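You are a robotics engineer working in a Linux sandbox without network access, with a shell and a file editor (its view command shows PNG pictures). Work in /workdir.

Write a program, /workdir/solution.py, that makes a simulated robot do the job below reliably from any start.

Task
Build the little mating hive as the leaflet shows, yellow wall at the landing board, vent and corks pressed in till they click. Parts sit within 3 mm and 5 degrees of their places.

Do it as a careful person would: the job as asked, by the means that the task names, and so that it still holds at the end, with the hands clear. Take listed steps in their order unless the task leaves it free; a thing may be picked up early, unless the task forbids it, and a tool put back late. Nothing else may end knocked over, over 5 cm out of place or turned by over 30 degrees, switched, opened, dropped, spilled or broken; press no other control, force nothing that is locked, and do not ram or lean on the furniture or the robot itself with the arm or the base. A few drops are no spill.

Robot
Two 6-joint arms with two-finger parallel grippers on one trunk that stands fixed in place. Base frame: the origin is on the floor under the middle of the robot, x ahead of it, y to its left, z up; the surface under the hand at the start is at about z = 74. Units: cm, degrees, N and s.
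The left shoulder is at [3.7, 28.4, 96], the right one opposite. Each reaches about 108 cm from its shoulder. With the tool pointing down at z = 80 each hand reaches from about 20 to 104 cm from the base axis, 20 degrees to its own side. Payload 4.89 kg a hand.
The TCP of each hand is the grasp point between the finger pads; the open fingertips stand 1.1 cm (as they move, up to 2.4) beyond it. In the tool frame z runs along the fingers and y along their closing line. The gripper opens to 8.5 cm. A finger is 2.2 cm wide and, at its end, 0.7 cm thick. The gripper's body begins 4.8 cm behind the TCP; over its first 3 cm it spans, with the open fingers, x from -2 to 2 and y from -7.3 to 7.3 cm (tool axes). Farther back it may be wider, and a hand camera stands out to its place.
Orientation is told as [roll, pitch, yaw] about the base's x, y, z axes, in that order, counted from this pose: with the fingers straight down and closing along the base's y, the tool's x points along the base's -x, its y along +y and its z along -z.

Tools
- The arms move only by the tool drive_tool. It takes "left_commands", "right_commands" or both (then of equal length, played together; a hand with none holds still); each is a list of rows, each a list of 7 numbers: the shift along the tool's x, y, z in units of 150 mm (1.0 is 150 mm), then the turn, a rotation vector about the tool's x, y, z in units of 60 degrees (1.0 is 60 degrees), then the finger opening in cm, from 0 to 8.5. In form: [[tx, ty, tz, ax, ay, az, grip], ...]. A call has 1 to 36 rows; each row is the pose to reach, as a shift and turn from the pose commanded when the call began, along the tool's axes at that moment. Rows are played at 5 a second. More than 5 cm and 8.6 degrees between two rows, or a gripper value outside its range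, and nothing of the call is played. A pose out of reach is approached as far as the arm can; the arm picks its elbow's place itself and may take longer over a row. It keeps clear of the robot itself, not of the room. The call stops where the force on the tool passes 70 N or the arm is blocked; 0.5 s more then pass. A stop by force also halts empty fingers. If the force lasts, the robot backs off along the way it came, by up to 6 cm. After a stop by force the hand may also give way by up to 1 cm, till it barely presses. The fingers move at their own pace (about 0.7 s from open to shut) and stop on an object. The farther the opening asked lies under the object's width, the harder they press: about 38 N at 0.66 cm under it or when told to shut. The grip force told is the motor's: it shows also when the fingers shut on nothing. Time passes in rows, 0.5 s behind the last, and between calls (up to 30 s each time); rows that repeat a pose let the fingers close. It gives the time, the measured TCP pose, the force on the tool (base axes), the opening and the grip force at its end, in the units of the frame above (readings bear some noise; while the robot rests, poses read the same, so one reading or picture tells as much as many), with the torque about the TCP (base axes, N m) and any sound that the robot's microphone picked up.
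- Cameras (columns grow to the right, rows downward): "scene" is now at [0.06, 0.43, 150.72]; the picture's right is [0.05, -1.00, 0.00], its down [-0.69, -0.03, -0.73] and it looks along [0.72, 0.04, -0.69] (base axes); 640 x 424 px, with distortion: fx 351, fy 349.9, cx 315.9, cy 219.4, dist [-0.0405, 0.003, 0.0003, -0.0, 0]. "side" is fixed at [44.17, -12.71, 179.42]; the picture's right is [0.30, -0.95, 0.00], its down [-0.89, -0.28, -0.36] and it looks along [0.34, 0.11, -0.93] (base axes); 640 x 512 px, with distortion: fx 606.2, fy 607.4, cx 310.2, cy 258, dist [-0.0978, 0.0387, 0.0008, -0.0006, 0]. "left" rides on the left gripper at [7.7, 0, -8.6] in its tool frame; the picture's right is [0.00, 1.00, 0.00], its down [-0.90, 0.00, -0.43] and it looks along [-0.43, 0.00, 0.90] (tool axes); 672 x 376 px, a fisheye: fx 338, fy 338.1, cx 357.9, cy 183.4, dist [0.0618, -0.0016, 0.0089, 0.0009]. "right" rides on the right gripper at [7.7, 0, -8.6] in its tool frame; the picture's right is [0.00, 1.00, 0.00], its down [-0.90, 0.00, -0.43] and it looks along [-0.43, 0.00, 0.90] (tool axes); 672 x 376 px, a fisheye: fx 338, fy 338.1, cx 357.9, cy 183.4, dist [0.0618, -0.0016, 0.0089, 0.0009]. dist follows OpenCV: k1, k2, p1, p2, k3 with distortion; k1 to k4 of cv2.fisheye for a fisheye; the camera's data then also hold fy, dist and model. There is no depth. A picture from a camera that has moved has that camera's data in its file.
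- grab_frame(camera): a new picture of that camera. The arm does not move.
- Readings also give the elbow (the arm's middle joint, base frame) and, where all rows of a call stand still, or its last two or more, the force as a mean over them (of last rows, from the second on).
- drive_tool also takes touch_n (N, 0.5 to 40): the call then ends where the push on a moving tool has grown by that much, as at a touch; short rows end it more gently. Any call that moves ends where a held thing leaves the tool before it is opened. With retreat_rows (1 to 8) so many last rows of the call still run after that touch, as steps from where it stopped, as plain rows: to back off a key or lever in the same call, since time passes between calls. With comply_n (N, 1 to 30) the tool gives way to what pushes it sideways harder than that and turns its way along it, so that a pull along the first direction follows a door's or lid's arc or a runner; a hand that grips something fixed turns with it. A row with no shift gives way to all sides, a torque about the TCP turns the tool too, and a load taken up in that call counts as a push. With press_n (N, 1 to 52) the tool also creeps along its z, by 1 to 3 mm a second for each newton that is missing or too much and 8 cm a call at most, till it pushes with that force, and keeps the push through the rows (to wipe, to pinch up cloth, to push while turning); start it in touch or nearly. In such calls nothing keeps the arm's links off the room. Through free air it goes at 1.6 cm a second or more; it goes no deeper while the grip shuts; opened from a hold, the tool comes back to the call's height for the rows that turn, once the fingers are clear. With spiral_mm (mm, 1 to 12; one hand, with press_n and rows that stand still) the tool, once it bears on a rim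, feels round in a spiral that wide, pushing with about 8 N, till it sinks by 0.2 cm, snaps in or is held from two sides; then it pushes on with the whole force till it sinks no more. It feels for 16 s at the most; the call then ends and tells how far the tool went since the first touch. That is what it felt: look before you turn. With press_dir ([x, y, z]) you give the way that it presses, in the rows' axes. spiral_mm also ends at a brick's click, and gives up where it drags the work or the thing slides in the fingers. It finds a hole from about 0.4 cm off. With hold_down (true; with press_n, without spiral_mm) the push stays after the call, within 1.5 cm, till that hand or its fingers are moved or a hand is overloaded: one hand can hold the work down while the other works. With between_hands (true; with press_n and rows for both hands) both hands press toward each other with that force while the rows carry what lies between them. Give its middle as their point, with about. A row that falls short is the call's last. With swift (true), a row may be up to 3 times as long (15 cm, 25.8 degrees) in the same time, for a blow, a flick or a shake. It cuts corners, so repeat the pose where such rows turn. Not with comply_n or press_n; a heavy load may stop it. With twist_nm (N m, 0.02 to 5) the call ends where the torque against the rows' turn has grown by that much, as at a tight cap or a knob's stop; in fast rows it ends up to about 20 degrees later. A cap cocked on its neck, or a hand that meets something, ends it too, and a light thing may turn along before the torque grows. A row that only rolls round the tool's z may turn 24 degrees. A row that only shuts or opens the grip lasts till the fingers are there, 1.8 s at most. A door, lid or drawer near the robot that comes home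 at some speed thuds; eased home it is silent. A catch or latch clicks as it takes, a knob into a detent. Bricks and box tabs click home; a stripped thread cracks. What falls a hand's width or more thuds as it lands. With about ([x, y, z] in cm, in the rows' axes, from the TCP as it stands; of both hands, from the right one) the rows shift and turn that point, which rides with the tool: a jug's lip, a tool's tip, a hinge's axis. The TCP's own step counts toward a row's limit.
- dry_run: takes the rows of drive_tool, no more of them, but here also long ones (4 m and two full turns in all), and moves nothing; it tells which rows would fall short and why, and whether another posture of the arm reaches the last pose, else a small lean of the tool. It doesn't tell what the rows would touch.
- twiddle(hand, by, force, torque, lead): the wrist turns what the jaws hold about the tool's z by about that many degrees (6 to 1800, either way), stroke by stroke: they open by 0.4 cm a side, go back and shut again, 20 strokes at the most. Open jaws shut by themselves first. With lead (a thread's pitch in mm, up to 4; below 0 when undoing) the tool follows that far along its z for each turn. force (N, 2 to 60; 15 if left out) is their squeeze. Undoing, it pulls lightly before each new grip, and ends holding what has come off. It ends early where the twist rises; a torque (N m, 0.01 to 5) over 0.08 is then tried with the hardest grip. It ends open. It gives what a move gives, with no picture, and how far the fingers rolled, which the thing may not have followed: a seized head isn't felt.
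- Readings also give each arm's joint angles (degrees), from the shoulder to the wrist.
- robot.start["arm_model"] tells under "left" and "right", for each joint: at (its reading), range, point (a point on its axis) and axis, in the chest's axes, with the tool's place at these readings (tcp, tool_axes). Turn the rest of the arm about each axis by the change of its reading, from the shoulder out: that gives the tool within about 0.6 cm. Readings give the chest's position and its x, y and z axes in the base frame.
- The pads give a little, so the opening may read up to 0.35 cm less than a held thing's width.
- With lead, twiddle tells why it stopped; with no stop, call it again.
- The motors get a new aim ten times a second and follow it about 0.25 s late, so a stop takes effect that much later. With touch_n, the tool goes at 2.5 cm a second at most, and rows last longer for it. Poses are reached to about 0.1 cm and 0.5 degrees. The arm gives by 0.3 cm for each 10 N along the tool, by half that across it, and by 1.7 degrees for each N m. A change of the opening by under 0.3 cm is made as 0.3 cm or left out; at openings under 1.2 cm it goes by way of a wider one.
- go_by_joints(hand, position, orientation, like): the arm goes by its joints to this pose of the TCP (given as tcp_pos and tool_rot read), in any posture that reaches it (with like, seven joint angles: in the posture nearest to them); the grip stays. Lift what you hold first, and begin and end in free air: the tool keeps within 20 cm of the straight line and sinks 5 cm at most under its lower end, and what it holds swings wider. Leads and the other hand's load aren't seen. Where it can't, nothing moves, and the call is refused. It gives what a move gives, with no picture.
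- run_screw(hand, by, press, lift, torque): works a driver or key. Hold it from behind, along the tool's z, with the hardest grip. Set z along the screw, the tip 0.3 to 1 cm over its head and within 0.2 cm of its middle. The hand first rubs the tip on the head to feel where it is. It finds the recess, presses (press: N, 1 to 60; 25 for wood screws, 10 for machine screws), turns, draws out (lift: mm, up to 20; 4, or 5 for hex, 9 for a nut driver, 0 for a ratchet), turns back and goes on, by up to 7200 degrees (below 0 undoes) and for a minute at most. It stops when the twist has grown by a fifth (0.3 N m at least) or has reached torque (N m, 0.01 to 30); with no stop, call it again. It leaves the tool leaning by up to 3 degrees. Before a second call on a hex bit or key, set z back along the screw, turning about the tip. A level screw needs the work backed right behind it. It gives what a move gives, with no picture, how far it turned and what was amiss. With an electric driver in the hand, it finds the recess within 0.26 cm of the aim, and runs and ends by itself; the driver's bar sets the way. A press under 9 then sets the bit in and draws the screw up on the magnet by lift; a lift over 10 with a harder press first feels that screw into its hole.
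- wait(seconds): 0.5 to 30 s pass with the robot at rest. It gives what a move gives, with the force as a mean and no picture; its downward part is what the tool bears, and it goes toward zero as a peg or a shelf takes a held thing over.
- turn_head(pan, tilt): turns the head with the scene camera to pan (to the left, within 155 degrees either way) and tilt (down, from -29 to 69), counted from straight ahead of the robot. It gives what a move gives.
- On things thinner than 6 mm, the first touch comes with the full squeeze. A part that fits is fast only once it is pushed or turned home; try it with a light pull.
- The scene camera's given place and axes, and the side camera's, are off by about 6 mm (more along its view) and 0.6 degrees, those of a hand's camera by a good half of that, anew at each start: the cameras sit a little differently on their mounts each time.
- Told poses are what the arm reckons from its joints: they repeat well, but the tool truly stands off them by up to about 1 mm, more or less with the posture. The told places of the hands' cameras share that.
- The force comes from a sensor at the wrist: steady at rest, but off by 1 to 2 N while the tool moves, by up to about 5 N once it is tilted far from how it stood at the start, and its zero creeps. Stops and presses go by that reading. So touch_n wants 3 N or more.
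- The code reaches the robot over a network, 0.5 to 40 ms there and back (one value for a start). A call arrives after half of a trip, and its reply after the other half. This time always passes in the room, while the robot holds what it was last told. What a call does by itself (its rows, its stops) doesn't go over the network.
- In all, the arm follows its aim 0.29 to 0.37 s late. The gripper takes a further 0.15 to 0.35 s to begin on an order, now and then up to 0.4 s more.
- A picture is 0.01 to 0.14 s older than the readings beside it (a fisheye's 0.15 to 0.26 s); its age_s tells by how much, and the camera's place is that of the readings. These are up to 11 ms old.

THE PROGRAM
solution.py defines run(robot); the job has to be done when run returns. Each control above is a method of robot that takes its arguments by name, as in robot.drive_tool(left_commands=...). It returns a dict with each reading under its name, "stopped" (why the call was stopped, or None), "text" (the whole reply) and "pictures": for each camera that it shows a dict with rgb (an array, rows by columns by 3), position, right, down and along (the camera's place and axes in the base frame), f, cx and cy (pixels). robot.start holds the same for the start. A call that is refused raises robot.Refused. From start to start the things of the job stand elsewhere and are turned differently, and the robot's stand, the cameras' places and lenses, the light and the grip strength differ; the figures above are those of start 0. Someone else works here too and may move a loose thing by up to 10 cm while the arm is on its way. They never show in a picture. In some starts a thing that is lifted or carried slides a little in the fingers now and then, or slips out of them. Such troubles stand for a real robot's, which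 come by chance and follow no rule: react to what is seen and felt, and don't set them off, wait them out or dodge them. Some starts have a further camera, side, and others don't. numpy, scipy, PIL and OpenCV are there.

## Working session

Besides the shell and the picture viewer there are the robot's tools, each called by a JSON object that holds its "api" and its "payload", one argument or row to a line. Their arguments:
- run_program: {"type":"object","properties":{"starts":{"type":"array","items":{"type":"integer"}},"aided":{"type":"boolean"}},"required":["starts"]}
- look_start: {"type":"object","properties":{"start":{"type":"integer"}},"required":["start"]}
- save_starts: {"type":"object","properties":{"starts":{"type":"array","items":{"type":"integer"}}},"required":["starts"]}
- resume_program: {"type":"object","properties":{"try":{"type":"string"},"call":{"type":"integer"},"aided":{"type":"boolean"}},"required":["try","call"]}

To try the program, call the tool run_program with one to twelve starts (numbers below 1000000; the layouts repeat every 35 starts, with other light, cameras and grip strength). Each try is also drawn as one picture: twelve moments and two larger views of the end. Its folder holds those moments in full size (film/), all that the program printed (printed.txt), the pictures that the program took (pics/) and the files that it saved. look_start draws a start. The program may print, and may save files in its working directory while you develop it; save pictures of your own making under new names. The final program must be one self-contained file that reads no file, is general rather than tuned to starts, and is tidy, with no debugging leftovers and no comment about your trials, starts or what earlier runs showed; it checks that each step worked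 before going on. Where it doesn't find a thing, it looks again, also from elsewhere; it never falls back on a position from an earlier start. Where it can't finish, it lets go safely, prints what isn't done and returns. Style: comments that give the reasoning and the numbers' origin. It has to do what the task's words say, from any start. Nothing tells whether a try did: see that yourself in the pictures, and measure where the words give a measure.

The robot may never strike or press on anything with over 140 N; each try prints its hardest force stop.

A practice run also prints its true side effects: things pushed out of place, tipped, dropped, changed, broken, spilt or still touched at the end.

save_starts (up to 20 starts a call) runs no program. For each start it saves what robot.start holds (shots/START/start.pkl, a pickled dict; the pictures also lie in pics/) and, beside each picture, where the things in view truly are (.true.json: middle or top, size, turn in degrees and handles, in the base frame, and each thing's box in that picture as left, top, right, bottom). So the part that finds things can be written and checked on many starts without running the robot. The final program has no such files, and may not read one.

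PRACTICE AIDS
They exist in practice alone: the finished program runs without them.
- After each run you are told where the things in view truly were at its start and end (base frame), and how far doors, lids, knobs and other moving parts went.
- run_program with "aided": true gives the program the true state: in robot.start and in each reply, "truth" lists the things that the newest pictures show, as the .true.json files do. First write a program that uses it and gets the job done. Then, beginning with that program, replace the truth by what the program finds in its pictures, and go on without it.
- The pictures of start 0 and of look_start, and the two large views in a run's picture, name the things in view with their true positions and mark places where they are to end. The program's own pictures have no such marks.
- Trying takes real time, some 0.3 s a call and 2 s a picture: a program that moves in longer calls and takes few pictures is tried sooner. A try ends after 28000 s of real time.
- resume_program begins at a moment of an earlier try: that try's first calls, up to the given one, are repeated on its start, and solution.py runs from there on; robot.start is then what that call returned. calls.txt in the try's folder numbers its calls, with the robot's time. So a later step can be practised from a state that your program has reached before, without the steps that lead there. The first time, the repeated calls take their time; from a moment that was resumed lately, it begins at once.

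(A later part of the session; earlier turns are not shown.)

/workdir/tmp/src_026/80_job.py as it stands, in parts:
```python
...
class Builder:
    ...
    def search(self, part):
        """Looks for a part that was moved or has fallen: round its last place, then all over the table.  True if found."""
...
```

```bash
cd /workdir && cut -c1-230 runs/026_start152/log.txt | tail -n +20 | head -90; ls runs/026_start152 | head -40; cat dev/trace.py | head -80
```

```text
 73    TROUBLE could not take the feeder
 82   sight#82 yellow wall  sup 0.70 hits 561 + [ 0.03  0.02  0.    0.    0.   -0.05] TRUE-est [0.09 0.08 0.  ] yaw -0.0 tilt 0 (est 0.0) z [74.5, 84.1]
 82   sight#82 excluder  sup 0.58 hits 290 + [0.01 0.   0.   0.   0.   0.15] TRUE-est [-0.1   0.09 -0.05] yaw -0.1 tilt 0 (est 0.0) z [74.7, 84.2]
 82   sight#82 white wall  sup 0.73 hits 629 + [-0.05 -0.05  0.    0.    0.    0.14] TRUE-est [ 0.08  0.09 -0.  ] yaw -0.1 tilt 0 (est 0.0) z [74.5, 84.1]
 82   sight#82 end wall  sup 0.70 hits 356 + [0.01 0.02 0.   0.   0.   0.18] TRUE-est [0.09 0.1  0.  ] yaw -0.2 tilt 0 (est 0.0) z [74.5, 84.1]
 82   sight#82 gate  sup 0.74 hits 288 + [-0.04  0.03 -0.    0.    0.   -0.28] TRUE-est [-0.06  0.03  0.  ] yaw 0.2 tilt 0 (est 0.0) z [74.4, 80.0]
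 82   sight#82 vent  sup 0.70 hits 305 + [ 0.05  0.03 -0.    0.    0.   -0.  ] TRUE-est [-0.09 -0.08  0.  ] yaw 42.7 tilt 0 (est 0.0) z [74.0, 76.0]
 82   sight#82 cork  sup 0.61 hits 217 + [0.02 0.05 0.   0.   0.   0.  ] TRUE-est [-0.04 -0.13  0.  ] yaw -7.3 tilt 0 (est 0.0) z [74.0, 76.0]
 82   guess feeder [ 68.53 -14.17  76.4 ] up [ 0.99 -0.13 -0.  ] sup 0.75 hits 753 TRUE-est [-0.04  0.   -0.12] yaw -0.8 tilt 90 (est 90.0) z [74.0, 78.8]
 92   guess feeder [ 68.53 -14.18  76.4 ] up [ 0.99 -0.13 -0.  ] sup 0.62 hits 543 TRUE-est [-0.03  0.   -0.12] yaw -0.7 tilt 90 (est 90.0) z [74.0, 78.8]
 92   sight#92 yellow wall  sup 0.72 hits 551 + [ 0.   -0.    0.    0.    0.    0.01] TRUE-est [0.08 0.08 0.  ] yaw -0.0 tilt 0 (est 0.0) z [74.5, 84.1]
 92   sight#92 excluder  sup 0.58 hits 294 + [-0.    0.    0.    0.    0.    0.01] TRUE-est [-0.09  0.09 -0.05] yaw -0.1 tilt 0 (est 0.0) z [74.7, 84.2]
 92   sight#92 white wall  sup 0.73 hits 628 + [ 0. -0.  0.  0.  0.  0.] TRUE-est [ 0.07  0.09 -0.  ] yaw -0.1 tilt 0 (est 0.0) z [74.5, 84.1]
 92   sight#92 end wall  sup 0.77 hits 353 + [ 0.    0.   -0.    0.    0.   -0.01] TRUE-est [0.09 0.1  0.  ] yaw -0.1 tilt 0 (est 0.0) z [74.5, 84.1]
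 92   sight#92 gate  sup 0.74 hits 288 + [ 0.   -0.   -0.    0.    0.   -0.03] TRUE-est [-0.06  0.04  0.  ] yaw 0.2 tilt 0 (est 0.0) z [74.4, 80.0]
 92   sight#92 vent  sup 0.70 hits 305 + [ 0. -0.  0.  0.  0. -0.] TRUE-est [-0.09 -0.08  0.  ] yaw 42.7 tilt 0 (est 0.0) z [74.0, 76.0]
 92   sight#92 cork  sup 0.61 hits 217 + [-0. -0.  0.  0.  0.  0.] TRUE-est [-0.04 -0.13  0.  ] yaw -7.3 tilt 0 (est 0.0) z [74.0, 76.0]
 94 PLAN feeder (63.86 -13.58 76.40 y82.7) left grip [-4.28  1.38 -2.19] PINCH w0.2 along [ 0.   -0.26  0.97] close [1. 0. 0.]; world along [ 0.96 -0.12 -0.26] drop 0 cost 15.9
 96   sight#96 feeder  sup 0.30 hits 60 [-0.04 -0.   -0.38  0.   -1.05  0.  ] TRUE-est [0.1  0.   0.26] yaw 0.4 tilt 90 (est 90.0) z [74.0, 78.8]
 96    TROUBLE the feeder is not where it should be
105   sight#105 yellow wall  sup 0.70 hits 564 + [ 0.01  0.02 -0.    0.    0.   -0.02] TRUE-est [0.07 0.06 0.  ] yaw 0.0 tilt 0 (est 0.0) z [74.5, 84.1]
105   sight#105 excluder  sup 0.60 hits 304 + [-0.   -0.01  0.    0.    0.   -0.01] TRUE-est [-0.09  0.1  -0.05] yaw -0.1 tilt 0 (est 0.0) z [74.7, 84.2]
105   sight#105 white wall  sup 0.74 hits 638 + [-0.02  0.01  0.    0.    0.    0.05] TRUE-est [ 0.09  0.08 -0.  ] yaw -0.1 tilt 0 (est 0.0) z [74.5, 84.1]
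105   sight#105 end wall  sup 0.72 hits 360 + [ 0.02 -0.    0.    0.    0.   -0.09] TRUE-est [0.07 0.1  0.  ] yaw -0.1 tilt 0 (est 0.0) z [74.5, 84.1]
105   sight#105 gate  sup 0.74 hits 274 + [ 0.01 -0.01 -0.    0.    0.    0.34] TRUE-est [-0.07  0.04  0.  ] yaw -0.1 tilt 0 (est 0.0) z [74.4, 80.0]
105   sight#105 vent  sup 0.71 hits 308 + [ 0.01 -0.01  0.    0.    0.   -0.  ] TRUE-est [-0.09 -0.06  0.  ] yaw 42.7 tilt 0 (est 0.0) z [74.0, 76.0]
105   sight#105 cork  sup 0.63 hits 226 + [ 0.02 -0.    0.    0.    0.   -0.  ] TRUE-est [-0.06 -0.13  0.  ] yaw -7.3 tilt 0 (est 0.0) z [74.0, 76.0]
105   guess feeder [ 68.53 -14.19  76.4 ] up [ 0.99 -0.13  0.  ] sup 0.75 hits 745 TRUE-est [-0.03  0.   -0.13] yaw -0.7 tilt 90 (est 90.0) z [74.0, 78.8]
115   guess feeder [ 68.53 -14.2   76.4 ] up [ 0.99 -0.13  0.  ] sup 0.61 hits 537 TRUE-est [-0.02  0.   -0.12] yaw -0.7 tilt 90 (est 90.0) z [74.0, 78.8]
115   sight#115 yellow wall  sup 0.73 hits 557 + [ 0.   -0.    0.    0.    0.    0.01] TRUE-est [0.07 0.06 0.  ] yaw 0.0 tilt 0 (est 0.0) z [74.5, 84.1]
115   sight#115 excluder  sup 0.60 hits 299 + [ 0.01  0.    0.    0.    0.   -0.02] TRUE-est [-0.1   0.1  -0.05] yaw -0.1 tilt 0 (est 0.0) z [74.7, 84.2]
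115   sight#115 white wall  sup 0.74 hits 640 + [ 0. -0.  0.  0.  0.  0.] TRUE-est [ 0.09  0.08 -0.  ] yaw -0.1 tilt 0 (est 0.0) z [74.5, 84.1]
115   sight#115 end wall  sup 0.78 hits 356 + [-0.   -0.    0.    0.    0.   -0.01] TRUE-est [0.07 0.11 0.  ] yaw -0.0 tilt 0 (est 0.0) z [74.5, 84.1]
115   sight#115 gate  sup 0.74 hits 281 + [-0.02  0.   -0.    0.    0.   -0.02] TRUE-est [-0.05  0.04  0.  ] yaw -0.1 tilt 0 (est 0.0) z [74.4, 80.0]
115   sight#115 vent  sup 0.71 hits 308 + [ 0. -0.  0.  0.  0. -0.] TRUE-est [-0.09 -0.06  0.  ] yaw 42.7 tilt 0 (est 0.0) z [74.0, 76.0]
115   sight#115 cork  sup 0.63 hits 226 + [ 0.  0.  0.  0.  0. -0.] TRUE-est [-0.06 -0.13  0.  ] yaw -7.3 tilt 0 (est 0.0) z [74.0, 76.0]
117 PLAN feeder (63.86 -13.60 76.40 y82.7) left grip [-4.28  1.38 -2.19] PINCH w0.2 along [ 0.   -0.26  0.97] close [1. 0. 0.]; world along [ 0.96 -0.12 -0.26] drop 0 cost 15.9
119   sight#119 feeder  sup 0.28 hits 55 [-0.03  0.   -0.32  0.   -0.77 -0.  ] TRUE-est [0.08 0.   0.19] yaw 0.1 tilt 90 (est 90.0) z [74.0, 78.8]
119    TROUBLE the feeder is not where it should be
128   sight#128 yellow wall  sup 0.70 hits 565 + [-0.03 -0.02  0.    0.    0.    0.06] TRUE-est [0.1  0.08 0.  ] yaw -0.1 tilt 0 (est 0.0) z [74.5, 84.1]
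128   sight#128 excluder  sup 0.58 hits 307 + [-0.04 -0.    0.    0.    0.   -0.01] TRUE-est [-0.06  0.1  -0.05] yaw -0.1 tilt 0 (est 0.0) z [74.7, 84.2]
128   sight#128 white wall  sup 0.74 hits 632 + [-0.01  0.    0.    0.    0.   -0.11] TRUE-est [ 0.1   0.08 -0.  ] yaw 0.0 tilt 0 (est 0.0) z [74.5, 84.1]
128   sight#128 end wall  sup 0.72 hits 360 + [-0.02 -0.01  0.    0.    0.    0.09] TRUE-est [0.08 0.12 0.  ] yaw -0.1 tilt 0 (est 0.0) z [74.5, 84.1]
128   sight#128 gate  sup 0.72 hits 268 + [ 0.06 -0.    0.    0.    0.   -0.06] TRUE-est [-0.11  0.04  0.  ] yaw -0.0 tilt 0 (est 0.0) z [74.4, 80.0]
128   sight#128 vent  sup 0.71 hits 311 + [ 0.    0.03  0.    0.    0.   -0.  ] TRUE-est [-0.1  -0.09  0.  ] yaw 42.7 tilt 0 (est 0.0) z [74.0, 76.0]
128   sight#128 cork  sup 0.63 hits 224 + [-0. -0.  0.  0.  0.  0.] TRUE-est [-0.06 -0.13  0.  ] yaw -7.3 tilt 0 (est 0.0) z [74.0, 76.0]
128   guess feeder [ 68.54 -14.18  76.4 ] up [ 0.99 -0.13 -0.  ] sup 0.75 hits 756 TRUE-est [ 0.04 -0.   -0.14] yaw -0.8 tilt 90 (est 90.0) z [74.0, 78.8]
138   guess feeder [ 68.52 -14.2   76.4 ] up [ 0.99 -0.13 -0.  ] sup 0.63 hits 546 TRUE-est [ 0.01 -0.   -0.12] yaw -0.7 tilt 90 (est 90.0) z [74.0, 78.8]
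138   sight#138 yellow wall  sup 0.73 hits 556 + [ 0.  0.  0.  0.  0. -0.] TRUE-est [0.09 0.08 0.  ] yaw -0.1 tilt 0 (est 0.0) z [74.5, 84.1]
138   sight#138 excluder  sup 0.60 hits 299 + [ 0.01  0.    0.    0.    0.   -0.01] TRUE-est [-0.07  0.1  -0.05] yaw -0.1 tilt 0 (est 0.0) z [74.7, 84.2]
138   sight#138 white wall  sup 0.74 hits 631 + [ 0.  0. -0.  0.  0. -0.] TRUE-est [0.1  0.08 0.  ] yaw 0.0 tilt 0 (est 0.0) z [74.5, 84.1]
138   sight#138 end wall  sup 0.79 hits 355 + [-0.    0.    0.    0.    0.    0.01] TRUE-est [0.09 0.12 0.  ] yaw -0.1 tilt 0 (est 0.0) z [74.5, 84.1]
138   sight#138 gate  sup 0.72 hits 267 + [ 0.   -0.    0.    0.    0.   -0.01] TRUE-est [-0.11  0.04  0.  ] yaw -0.0 tilt 0 (est 0.0) z [74.4, 80.0]
138   sight#138 vent  sup 0.71 hits 311 + [-0.  0. -0.  0.  0. -0.] TRUE-est [-0.1  -0.09  0.  ] yaw 42.7 tilt 0 (est 0.0) z [74.0, 76.0]
138   sight#138 cork  sup 0.63 hits 225 + [-0. -0.  0.  0.  0.  0.] TRUE-est [-0.06 -0.13  0.  ] yaw -7.3 tilt 0 (est 0.0) z [74.0, 76.0]
140 PLAN feeder (63.86 -13.61 76.40 y-97.3) left grip [ 4.28 -0.43 -1.9 ] PINCH w0.2 along [0.   0.82 0.57] close [1. 0. 0.]; world along [ 0.57 -0.07 -0.82] drop 0 cost 16.1
143   sight#143 feeder  sup 0.62 hits 148 [ 0.08 -0.   -0.38  0.    0.02  0.  ] TRUE-est [-0.08 -0.    0.26] yaw -0.7 tilt 90 (est 90.0) z [74.0, 78.8]
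149   sight#149 feeder  sup 0.62 hits 144 [ 0.1   0.   -0.   -0.   -1.11 -0.  ] TRUE-est [-0.06 -0.    0.27] yaw 0.2 tilt 90 (est 90.0) z [74.0, 78.8]
154    TROUBLE could not take the feeder
164   sight#164 yellow wall  sup 0.70 hits 567 + [-0.03 -0.01  0.    0.    0.   -0.09] TRUE-est [0.13 0.09 0.  ] yaw 0.0 tilt 0 (est 0.0) z [74.5, 84.1]
164   sight#164 excluder  sup 0.63 hits 317 + [ 0.03 -0.04  0.    0.    0.   -0.05] TRUE-est [-0.1   0.13 -0.05] yaw -0.0 tilt 0 (est 0.0) z [74.7, 84.2]
164   sight#164 white wall  sup 0.73 hits 631 + [-0.01 -0.02  0.    0.    0.    0.05] TRUE-est [0.11 0.1  0.  ] yaw -0.0 tilt 0 (est 0.0) z [74.5, 84.1]
164   sight#164 end wall  sup 0.72 hits 365 + [-0.24  0.01  0.    0.    0.   -0.44] TRUE-est [0.12 0.11 0.  ] yaw 0.3 tilt 0 (est 0.0) z [74.5, 84.1]
164   sight#164 gate  sup 0.74 hits 279 + [-0.04 -0.04  0.    0.    0.   -0.18] TRUE-est [-0.08  0.08  0.  ] yaw 0.1 tilt 0 (est 0.0) z [74.4, 80.0]
164   sight#164 vent  sup 0.70 hits 304 + [ 0.02  0.02  0.    0.    0.   -0.  ] TRUE-est [-0.12 -0.11  0.  ] yaw 42.7 tilt 0 (est 0.0) z [74.0, 76.0]
164   sight#164 cork  sup 0.67 hits 241 + [ 0.04  0.01 -0.    0.    0.    0.  ] TRUE-est [-0.1  -0.14  0.  ] yaw -7.3 tilt 0 (est 0.0) z [74.0, 76.0]
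164   guess feeder [ 68.8  -14.11  76.4 ] up [ 1.  -0.1  0. ] sup 0.74 hits 750 TRUE-est [-0.1  -0.   -0.09] yaw -0.3 tilt 90 (est 90.0) z [74.0, 78.8]
174   guess feeder [ 68.77 -14.15  76.4 ] up [ 0.99 -0.1   0.  ] sup 0.62 hits 529 TRUE-est [-0.06  0.   -0.06] yaw -0.2 tilt 90 (est 90.0) z [74.0, 78.8]
174   sight#174 yellow wall  sup 0.74 hits 556 + [ 0.    0.    0.    0.    0.   -0.01] TRUE-est [0.12 0.09 0.  ] yaw 0.0 tilt 0 (est 0.0) z [74.5, 84.1]
174   sight#174 excluder  sup 0.63 hits 319 + [-0.  0.  0.  0.  0. -0.] TRUE-est [-0.09  0.13 -0.05] yaw -0.0 tilt 0 (est 0.0) z [74.7, 84.2]
174   sight#174 white wall  sup 0.73 hits 631 + [-0. -0.  0.  0.  0.  0.] TRUE-est [0.11 0.1  0.  ] yaw -0.0 tilt 0 (est 0.0) z [74.5, 84.1]
174   sight#174 end wall  sup 0.79 hits 404 + [-0.   -0.01  0.    0.    0.   -0.  ] TRUE-est [0.12 0.12 0.  ] yaw 0.3 tilt 0 (est 0.0) z [74.5, 84.1]
174   sight#174 gate  sup 0.74 hits 278 + [-0.02  0.    0.    0.    0.   -0.04] TRUE-est [-0.06  0.08  0.  ] yaw 0.2 tilt 0 (est 0.0) z [74.4, 80.0]
174   sight#174 vent  sup 0.70 hits 304 + [ 0. -0. -0.  0.  0. -0.] TRUE-est [-0.12 -0.11  0.  ] yaw 42.7 tilt 0 (est 0.0) z [74.0, 76.0]
174   sight#174 cork  sup 0.67 hits 241 + [ 0. -0. -0.  0.  0.  0.] TRUE-est [-0.1  -0.14  0.  ] yaw -7.3 tilt 0 (est 0.0) z [74.0, 76.0]
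176 PLAN feeder (64.09 -13.67 76.40 y84.2) left grip [-4.28  1.38 -2.19] PINCH w0.2 along [ 0.   -0.26  0.97] close [1. 0. 0.]; world along [ 0.96 -0.1  -0.26] drop 0 cost 15.9
178   sight#178 feeder  sup 0.24 hits 49 [ 0.    0.   -0.34 -0.   -0.85 -0.  ] TRUE-est [0.01 0.   0.28] yaw 0.6 tilt 90 (est 90.0) z [74.0, 78.8]
178    TROUBLE the feeder is not where it should be
187   sight#187 yellow wall  sup 0.69 hits 557 + [0.05 0.01 0.   0.   0.   0.05] TRUE-est [0.07 0.07 0.  ] yaw -0.0 tilt 0 (est 0.0) z [74.5, 84.1]
187   sight#187 excluder  sup 0.58 hits 291 + [0.01 0.09 0.   0.   0.   0.06] TRUE-est [-0.11  0.05 -0.05] yaw -0.1 tilt 0 (est 0.0) z [74.7, 84.2]
187   sight#187 frame  sup 0.63 hits 390 + [ 0.05  0.05 -0.    0.    0.    0.22] TRUE-est [-0.11 -0.09  0.  ] yaw -0.4 tilt 0 (est 0.0) z [75.8, 84.2]
187   sight#187 white wall  sup 0.73 hits 632 + [0.02 0.01 0.   0.   0.   0.05] TRUE-est [0.09 0.09 0.  ] yaw -0.1 tilt 0 (est 0.0) z [74.5, 84.1]
187   sight#187 end wall  sup 0.69 hits 346 + [ 0.03  0.03  0.    0.    0.   -0.04] TRUE-est [0.1  0.09 0.  ] yaw 0.3 tilt 0 (est 0.0) z [74.5, 84.1]
187   sight#187 gate  sup 0.77 hits 286 + [-0.04  0.05  0.    0.    0.   -0.04] TRUE-est [-0.02  0.03  0.  ] yaw 0.2 tilt 0 (est 0.0) z [74.4, 80.0]
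187   sight#187 vent  sup 0.71 hits 310 + [-0.03 -0.04  0.    0.    0.   -0.  ] TRUE-est [-0.09 -0.07  0.  ] yaw 42.7 tilt 0 (est 0.0) z [74.0, 76.0]
187   sight#187 cork  sup 0.63 hits 224 + [-0.05 -0.02 -0.    0.    0.    0.  ] TRUE-est [-0.05 -0.12  0.  ] yaw -7.3 tilt 0 (est 0.0) z [74.0, 76.0]
187   guess feeder [ 68.78 -14.12  76.4 ] up [ 0.99 -0.1  -0.  ] sup 0.74 hits 748 TRUE-est [ 0.08 -0.   -0.07] yaw -0.2 tilt 90 (est 90.0) z [74.0, 78.8]
197   guess feeder [ 68.77 -14.14  76.4 ] up [ 0.99 -0.1  -0.  ] sup 0.62 hits 529 TRUE-est [ 0.07 -0.   -0.06] yaw -0.2 tilt 90 (est 90.0) z [74.0, 78.8]
197   sight#197 yellow wall  sup 0.72 hits 551 + [-0. -0.  0.  0.  0. -0.] TRUE-est [0.07 0.07 0.  ] yaw -0.0 tilt 0 (est 0.0) z [74.5, 84.1]
197   sight#197 excluder  sup 0.58 hits 292 + [ 0.   -0.    0.    0.    0.    0.01] TRUE-est [-0.11  0.05 -0.05] yaw -0.1 tilt 0 (est 0.0) z [74.7, 84.2]
calls.txt
close058.pkl
close092.pkl
close115.pkl
close138.pkl
close174.pkl
close197.pkl
close233.pkl
close269.pkl
close301.pkl
film
film.png
log.txt
pics
printed.txt
replies.txt
solution.py
surveyed.pkl
v034_feeder.pkl
v048_end_wall.pkl
v048_excluder.pkl
v048_gate.pkl
v048_yellow_wall.pkl
v058_end_wall.pkl
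v058_excluder.pkl
v058_gate.pkl
v058_yellow_wall.pkl
v062_feeder.pkl
v068_feeder.pkl
v082_cork.pkl
v082_end_wall.pkl
v082_excluder.pkl
v082_gate.pkl
v082_vent.pkl
v082_white_wall.pkl
v082_yellow_wall.pkl
v092_cork.pkl
v092_end_wall.pkl
v092_excluder.pkl
v092_gate.pkl
import time as _time, pickle as _pickle, traceback as _tb, io as _io
np.set_printoptions(suppress=True,linewidth=200,precision=2)
LOG=[]; _N=[0]; _T0=_time.time(); _CALLS=[0]; _TRUTH=[None]
def _w(*a):
    with open('log.txt','a') as f: print('%3d'%_CALLS[0],*a,file=f)
def _p(T): return '(%.2f %.2f %.2f y%.1f)'%(*T[:3,3],heading(T))
_CL=('Builder','Arm','Bench','Part','Shape','View','Grip','Plan','Pinch')
class _P(_pickle.Pickler):
    def persistent_id(s,o):
        if isinstance(o,type) and o.__name__ in _CL: return ('class',o.__name__)
        if isinstance(o,_Robot): return ('robot',)
        if isinstance(o,Shape):
            for k,v in SHAPES.items():
                if v is o: return ('shape',k)
        if isinstance(o,np.ndarray) and o.ndim==3 and o.shape[0]>300 and o.shape[2]==3 and o.shape[1]>300:
            return ('png',cv2.imencode('.png',o)[1].tobytes()) if o.dtype==np.uint8 else ('none',)
def _load(f,robot=None):
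    class U(_pickle.Unpickler):
        def persistent_load(s,p):
            return {'class':lambda:globals()[p[1]],'robot':lambda:robot,'shape':lambda:SHAPES[p[1]],'none':lambda:None,
                    'png':lambda:cv2.imdecode(np.frombuffer(p[1],np.uint8),1)}[p[0]]()
    return U(open(f,'rb')).load()
def _dump(o,f):
    with open(f,'wb') as h: _P(h).dump(o)
_NAMES={'floor':'hive floor','yellow wall':'yellow front wall','white wall':'white long wall','end wall':'end wall','frame':'comb frame','excluder':'queen excluder','feeder':'feeder tub','gate':'entrance gate','crown board':'crown board','roof':'hive roof','vent':'vent insert','cork':'cork stopper'}
def _truth(name,T):
    th=_TRUTH[0]
    if not th: return ''
    th=th['things'] if isinstance(th,dict) else th
    sh=SHAPES[name]; c=carry(T,(sh.low+sh.high)/2)
    if name=='floor': c=carry(T,[0,-1.5,6.9])
    ts=[t for t in th if t.get('name')==_NAMES[name]]
    if not ts: return 'no truth'
    t=min(ts,key=lambda t:norm(np.array(t['centre'])-c))
    return 'TRUE-est %s yaw %.1f tilt %s (est %.1f) z %s'%(T[:3,:3].T@(np.array(t['centre'])-c),(t['yaw']-heading(T)+45)%90-45,t.get('tilt'),np.degrees(np.arccos(np.clip(T[2,2],-1,1))),t['foot_top_z'])
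def TRACE(kind,B,*a):
    if kind=='sight':
        views,part,before=a; view=views[0]; _N[0]+=1
        _w('  sight#%d'%_CALLS[0],part.name,'held' if part.arm else '','sup %.2f hits %d'%(part.support,part.hits)+' +'*(len(views)>1),between(before,part.pose),_truth(part.name,part.seen_from(view)))
        _dump((B,views,part,before),'v%03d_%s.pkl'%(_CALLS[0],part.name.replace(' ','_')))
    elif kind=='surveyed': _dump(B,'surveyed.pkl'); _w('SURVEY',[x.mount for x in B.arms.values()],['%s %.2f'%(p.name[:4],p.support) for p in B.bench.parts])
    elif kind=='off seat':
        th=_TRUTH[0]; th=th and (th['things'] if isinstance(th,dict) else th); name,seat=STEPS[B.built]; e=''
        fl=[t for t in th or [] if t['name']=='hive floor']; ts=[t for t in th or [] if t['name']==_NAMES[name]]
        if fl and ts:
            F=frame(*fl[0]['centre'],fl[0]['yaw'])@frame(0,1.5,-6.9); sh=SHAPES[name]; c=carry(seat,(sh.low+sh.high)/2)
            t=min(ts,key=lambda t:norm(carry(inverse(F),t['centre'])-c)); e='TRUE %s yaw %.1f tilt %s'%(carry(inverse(F),t['centre'])-c,(t['yaw']-fl[0]['yaw']+45)%90-45,t.get('tilt'))
        _w('   off seat %.2f'%a[0],name,e)
    elif kind=='guess': g=a[0]; _w('  guess',g.name,g.middle(),'up',g.pose[:3,2],'sup %.2f hits %d'%(g.support,g.hits),_truth(g.name,g.pose))
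    elif kind=='close': _dump((B,*a,_TRUTH[0]),'close%03d.pkl'%_CALLS[0])
    elif kind=='views': _dump((B,*a),'views%03d.pkl'%_CALLS[0])
    elif kind=='step': _dump(B,'ck%03d.pkl'%_CALLS[0]); _w('STEP',*a,'t=%.0f'%(_time.time()-_T0))
    elif kind=='plan':
        part,plan=a; g=plan.grip.pose
        _w('PLAN',part.name,_p(part.pose),plan.side,'grip',g[:3,3],'tilt %.0f'%np.degrees(np.arcsin(g[2,0])) if type(plan.grip) is Grip else 'PINCH w%.1f along %s close %s; world along %s'%(plan.grip.width,g[:3,2],g[:3,1],(part.pose@g)[:3,2]),'drop',plan.drop,'cost %.1f'%plan.cost)
    elif kind=='site': _w('SITE',_p(a[0]),[p.name for p in a[1]])
    elif kind=='TROUBLE' and not isinstance(a[0],Trouble): _w('TROUBLE',_tb.format_exc())
    elif kind=='text': _w('  ',[l for l in a[0].text.split('\n') if not any(k in l for k in('tcp_pos','joint','elbow','chest','head','torque','rot')) and not l.startswith('left_' if a[0].side=='right' else 'right_')])
    else: _w('  ',kind,*[round(float(x),2) if isinstance(x,(float,np.floating)) else x for x in a])
class _Robot:
    def __init__(s,r): s.r=r; s.start=r.start; s.Refused=r.Refused
    def __getattr__(s,k):
        def call(**kw):
            _CALLS[0]+=1; out=getattr(s.r,k)(**kw)
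            if out.get('truth'): _TRUTH[0]=out['truth']
            with open('replies.txt','a') as f: print(_CALLS[0],k,{a:(len(b) if 'commands' in a else b) for a,b in kw.items()},out['text'].replace('\n',' | '),file=f)
            snd=[l for l in out['text'].split('\n') if any(w in l.lower() for w in('sound','click','thud','heard'))]
            if snd: _w('   SOUND',[x[:160] for x in snd])
            if out.get('stopped') and 'changed by' not in str(out['stopped']): _w('   STOP',out['stopped'])
            return out
        return call
_run=run; _Builder=Builder
def run(robot):
    global Builder
    robot=_Robot(robot)
    if RESUME:
        B=_load(RESUME,robot); _CALLS[0]=int(RESUME[-7:-4]) if RESUME[-8]=='k' else int(RESUME[-8:-4])
        _Builder.__new__=lambda cls,*a: B if a and a[0] is robot else object.__new__(cls)
        _Builder.__init__=lambda s,r: None
    try: _run(robot)
```

```bash
cd /workdir && grep -vE 'sight#[0-9]+ (yellow|white|excl|gate|vent|cork|end wall|frame)' runs/026_start152/log.txt | cut -c1-190 | head -17; echo; grep -vE 'sight#[0-9]+ (yellow|white|excl|gate|vent|cork|frame)' runs/026_start169/log.txt | cut -c1-170 | grep -A9 -B8 -m1 TROUBLE; for i in 63 64 65 66 67; do grep -m1 "^$i " runs/026_start152/replies.txt | grep -oE "^[0-9]+ [a-z_]+ \{[^}]*\}|right_(tcp_pos|contact_force|finger_gap): [^|]*|stopped[^|]*" | tr '\n' ' '; echo; done
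```

```text
 32 SURVEY [array([ 0.06,  0.15, -0.9 , -0.09,  0.38, -0.59]), array([ 0.05,  0.03,  0.13, -0.44,  0.19,  0.05])] ['roof 0.67', 'floo 0.67', 'crow 0.69', 'feed 0.73', 'yell 0.71', 'excl 0.71
 32 SITE (66.00 -29.50 74.00 y-90.0) ['feeder']
 32 PLAN feeder (65.44 -16.42 74.00 y140.7) right grip [ 0.    0.   10.63] tilt 0 drop 0 cost 0.0
 34   sight#34 feeder  sup 0.70 hits 118 [-0.07 -0.   -0.    0.    0.   -0.04] TRUE-est [0.04 0.09 0.  ] yaw 0.3 tilt 0 (est 0.0) z [74.0, 83.4]
 40    STOP stopped in row 4 (right hand): the held thing left the tool; the commanded pose is now the measured one
 40    TROUBLE the part slipped out of the right hand
 48   guess feeder [ 67.98 -14.    76.4 ] up [ 1.   -0.06 -0.  ] sup 0.73 hits 762 TRUE-est [ 0.11 -0.   -0.17] yaw -4.5 tilt 90 (est 90.0) z [74.0, 78.8]
 58   guess feeder [ 67.94 -14.04  76.4 ] up [ 1.   -0.06 -0.  ] sup 0.61 hits 555 TRUE-est [ 0.07 -0.   -0.13] yaw -4.3 tilt 90 (est 90.0) z [74.0, 78.8]
 60 PLAN feeder (63.25 -13.74 76.40 y-93.7) left grip [-4.28 -0.36 -1.61] PINCH w0.2 along [0.   0.91 0.42] close [-1.  0. -0.]; world along [ 0.42 -0.03 -0.91] drop 0 cost 15.8
 62   sight#62 feeder  sup 0.44 hits 94 [-0.09  0.    0.03 -0.   -0.02 -0.  ] TRUE-est [ 0.16 -0.   -0.16] yaw -4.3 tilt 90 (est 90.0) z [74.0, 78.8]
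 68   sight#68 feeder  sup 0.44 hits 86 [-0.13  0.    0.42  0.    2.51  0.  ] TRUE-est [ 0.11 -0.   -0.05] yaw 0.2 tilt 90 (est 90.0) z [74.0, 78.8]
 73    TROUBLE could not take the feeder
 82   guess feeder [ 68.53 -14.17  76.4 ] up [ 0.99 -0.13 -0.  ] sup 0.75 hits 753 TRUE-est [-0.04  0.   -0.12] yaw -0.8 tilt 90 (est 90.0) z [74.0, 78.8]
 92   guess feeder [ 68.53 -14.18  76.4 ] up [ 0.99 -0.13 -0.  ] sup 0.62 hits 543 TRUE-est [-0.03  0.   -0.12] yaw -0.7 tilt 90 (est 90.0) z [74.0, 78.8]
 94 PLAN feeder (63.86 -13.58 76.40 y82.7) left grip [-4.28  1.38 -2.19] PINCH w0.2 along [ 0.   -0.26  0.97] close [1. 0. 0.]; world along [ 0.96 -0.12 -0.26] drop 0 cost 15.9
 96   sight#96 feeder  sup 0.30 hits 60 [-0.04 -0.   -0.38  0.   -1.05  0.  ] TRUE-est [0.1  0.   0.26] yaw 0.4 tilt 90 (est 90.0) z [74.0, 78.8]
 96    TROUBLE the feeder is not where it should be

112   sight#112 end wall  sup 0.70 hits 67 + [-0.    0.02 -0.    0.   -0.   -0.06] TRUE-est [ 0.09 -0.03  0.  ] yaw 0.4 tilt 0 (est 0.0) z [75.6, 85.2]
112    slid 0.73 [ 0.    0.08 -0.55  0.3   2.12 -0.04] TRUE-est [-0.09 -0.07 -0.05] yaw 0.4 tilt 0 (est 2.1) z [75.6, 85.2]
112    off seat 0.06 end wall TRUE [ 0.  -0.1  0. ] yaw 0.0 tilt 0
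112 STEP 2 end wall t=565
113 PLAN end wall (90.62 -19.98 74.50 y179.9) right grip [ 0.63 -0.    9.03] tilt -15 drop 0 cost 0.9
115   sight#115 end wall  sup 0.79 hits 90 [ 0.05 -0.   -0.    0.    0.    0.04] TRUE-est [-0.03 -0.08  0.  ] yaw 0.1 tilt 0 (est 0.0) z [74.5, 84.1]
120    SOUND ['heard: thud, thud']
120    STOP stopped in row 12 (right hand): the held thing left the tool; the commanded pose is now the measured one
120    TROUBLE the part slipped out of the right hand
129   sight#129 floor  sup 0.76 hits 2080 + [-0.05  0.06  0.    0.    0.    0.02] TRUE-est [ 0.04 -0.11  0.  ] yaw 0.3 tilt 0 (est 0.0) z [74.0, 87.8]
129   guess end wall [79.41  2.44 74.5 ] up [-0.05 -1.    0.  ] sup 0.72 hits 422 TRUE-est [ 0.21 -0.    0.05] yaw -0.2 tilt 90 (est 90.0) z [74.0, 75.0]
138   guess end wall [79.42  2.49 74.5 ] up [-0.05 -1.    0.  ] sup 0.57 hits 340 TRUE-est [0.21 0.   0.1 ] yaw -0.3 tilt 90 (est 90.0) z [74.0, 75.0]
138   sight#138 floor  sup 0.76 hits 2087 + [ 0. -0. -0. -0. -0. -0.] TRUE-est [ 0.04 -0.11  0.  ] yaw 0.3 tilt 0 (est 0.0) z [74.0, 87.8]
138    TROUBLE the end wall is lost, or lies where no hand gets hold of it
155   sight#155 roof  sup 0.65 hits 1255 + [ 0.01 -0.02 -0.    0.    0.   -0.03] TRUE-est [-0.12 -0.01  0.05] yaw 0.2 tilt 0 (est 0.0) z [74.0, 79.8]
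155   sight#155 floor  sup 0.73 hits 2044 + [ 0.07 -0.06 -0.    0.    0.    0.06] TRUE-est [-0.03 -0.06  0.  ] yaw 0.3 tilt 0 (est 0.0) z [74.0, 87.8]
155   sight#155 crown board  sup 0.70 hits 1496 + [-0.01 -0.02  0.    0.    0.   -0.01] TRUE-est [-0.04  0.01  0.  ] yaw -0.1 tilt 0 (est 0.0) z [74.0, 76.2]
155   sight#155 feeder  sup 0.78 hits 691 + [ 0.03 -0.01  0.    0.    0.   -0.02] TRUE-est [-0.08  0.04  0.  ] yaw -0.4 tilt 0 (est 0.0) z [74.0, 83.4]
63 drive_tool {'left_commands': 3} right_tcp_pos: [37.91, -53.96, 107.98]  right_contact_force: [-0.3, 0.6, -1.5]  right_finger_gap: 8.5  
64 drive_tool {'left_commands': 12, 'touch_n': 4} right_tcp_pos: [37.91, -53.96, 107.98]  right_contact_force: [-0.5, 0.6, -1.2]  right_finger_gap: 8.5  
65 drive_tool {'left_commands': 1} right_tcp_pos: [37.91, -53.96, 107.98]  right_contact_force: [-0.3, 0.6, -1.3]  right_finger_gap: 8.5  
66 drive_tool {'left_commands': 1} right_tcp_pos: [37.91, -53.96, 107.98]  right_contact_force: [-0.4, 0.7, -1.4]  right_finger_gap: 8.5  
67 drive_tool {'left_commands': 7} right_tcp_pos: [37.91, -53.96, 107.98]  right_contact_force: [-0.6, 0.5, -1.6]  right_finger_gap: 8.5  
```

```bash
cd /workdir && for i in 64 65 69 70 71 145 146 151 152; do grep -m1 "^$i " runs/026_start152/replies.txt | grep -oE "^[0-9]+ [a-z_]+|left_(tcp_pos|contact_force|finger_gap): [^|]*|stopped[^|]*" | tr '\n' ' ' | cut -c1-220; echo; done; cat > tmp/m.py <<'E'
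import cv2,glob,numpy as np
fs=sorted(glob.glob('/workdir/runs/026_start152/pics/*left.png')); print([f[-12:] for f in fs][:30])
E
./py tmp/m.py; ls runs/026_start169/film | tail -3; grep -h "slipped" runs/02[3-6]_start*/log.txt | grep TROUBLE | wc -l
```

```text
64 drive_tool left_tcp_pos: [62.0, -9.31, 76.73]  left_contact_force: [-0.2, -0.5, 0.3]  left_finger_gap: 1.01  

65 drive_tool left_tcp_pos: [62.0, -9.32, 76.72]  left_contact_force: [-0.2, -0.5, 0.2]  left_finger_gap: 0.0  

69 drive_tool left_tcp_pos: [60.17, -9.08, 81.3]  left_contact_force: [-0.3, -0.4, -0.4]  left_finger_gap: 1.08  

70 drive_tool left_tcp_pos: [62.25, -9.32, 76.86]  left_contact_force: [0.5, -2.0, 0.7]  left_finger_gap: 1.08  stopped in row 12 (left hand): the force on the tool changed by as much as was asked; the commanded pose now

71 drive_tool left_tcp_pos: [62.24, -9.32, 76.86]  left_contact_force: [0.3, -0.7, 0.1]  left_finger_gap: 0.0  

145 drive_tool left_tcp_pos: [61.18, -17.56, 76.82]  left_contact_force: [-0.2, -0.6, 0.5]  left_finger_gap: 2.27  

146 drive_tool left_tcp_pos: [61.18, -17.56, 76.82]  left_contact_force: [0.4, -1.2, 0.1]  left_finger_gap: 0.0  

151 drive_tool left_tcp_pos: [61.17, -17.62, 76.88]  left_contact_force: [-0.6, -0.8, -0.1]  left_finger_gap: 2.27  

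152 drive_tool left_tcp_pos: [61.16, -17.63, 76.87]  left_contact_force: [-0.6, -0.4, -0.1]  left_finger_gap: 0.0  

['000_left.png', '004_left.png', '006_left.png', '009_left.png', '011_left.png', '027_left.png', '030_left.png', '032_left.png', '079_left.png', '086_left.png', '119_left.png', '145_left.png', '172_left.png', '178_left.png', '210_left.png', '236_left.png', '242_left.png', '274_left.png', '281_left.png', '312_left.png', '318_left.png', '347_left.png', '353_left.png']
09_514s.png
10_603s.png
11_737s.png
19
```

```bash
cd /workdir && cat > dev/slips.py <<'E'
"""dev: lists the slips of some runs: part, carried for how long, outcome"""
import sys,glob,re
for r in sys.argv[1:]:
    for d in sorted(glob.glob('/workdir/runs/%s_start*'%r)):
        try: L=open(d+'/log.txt').read().split('\n')
        except: continue
        ok='Not built' not in open(d+'/printed.txt').read(); out=[]; part=None
        for i,l in enumerate(L):
            if ' PLAN ' in l: part=l.split(' PLAN ')[1].split(' (')[0]; c0=int(l.split()[0])
            if 'slipped out' in l and 'TROUBLE' in l:
                g=next((x for x in L[i:i+40] if ' guess ' in x),''); m=re.search(r'tilt (\d+)',g)
                out.append('%s+%d:%s'%(part,int(l.split()[0])-c0,m and m.group(1)))
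        if out or not ok: print(d[-12:],'ok' if ok else 'FAIL',out)
E
./py dev/slips.py 019 023 025 026
```

```text
/019_start24 FAIL ['frame+7:102']
/019_start27 ok ['frame+7:40', 'roof+7:0', 'roof+8:0']
/019_start31 ok ['feeder+7:0', 'yellow wall+6:0', 'feeder+7:0']
/019_start32 ok ['end wall+7:0', 'crown board+6:0']
023_start129 ok ['white wall+6:0', 'feeder+6:0']
023_start133 ok ['crown board+7:0']
023_start135 ok ['feeder+8:0', 'crown board+6:0']
023_start139 ok ['cork+7:0']
025_start140 FAIL ['gate+45:82']
025_start141 ok ['yellow wall+6:0', 'frame+6:0', 'frame+6:0']
025_start148 FAIL ['vent+12:0']
025_start150 FAIL []
026_start152 FAIL ['feeder+8:90']
026_start154 ok ['yellow wall+7:0', 'roof+7:0', 'roof+7:0']
026_start156 ok ['cork+7:0']
026_start169 FAIL ['end wall+7:90']
026_start175 ok ['floor+6:0', 'yellow wall+7:0']
```

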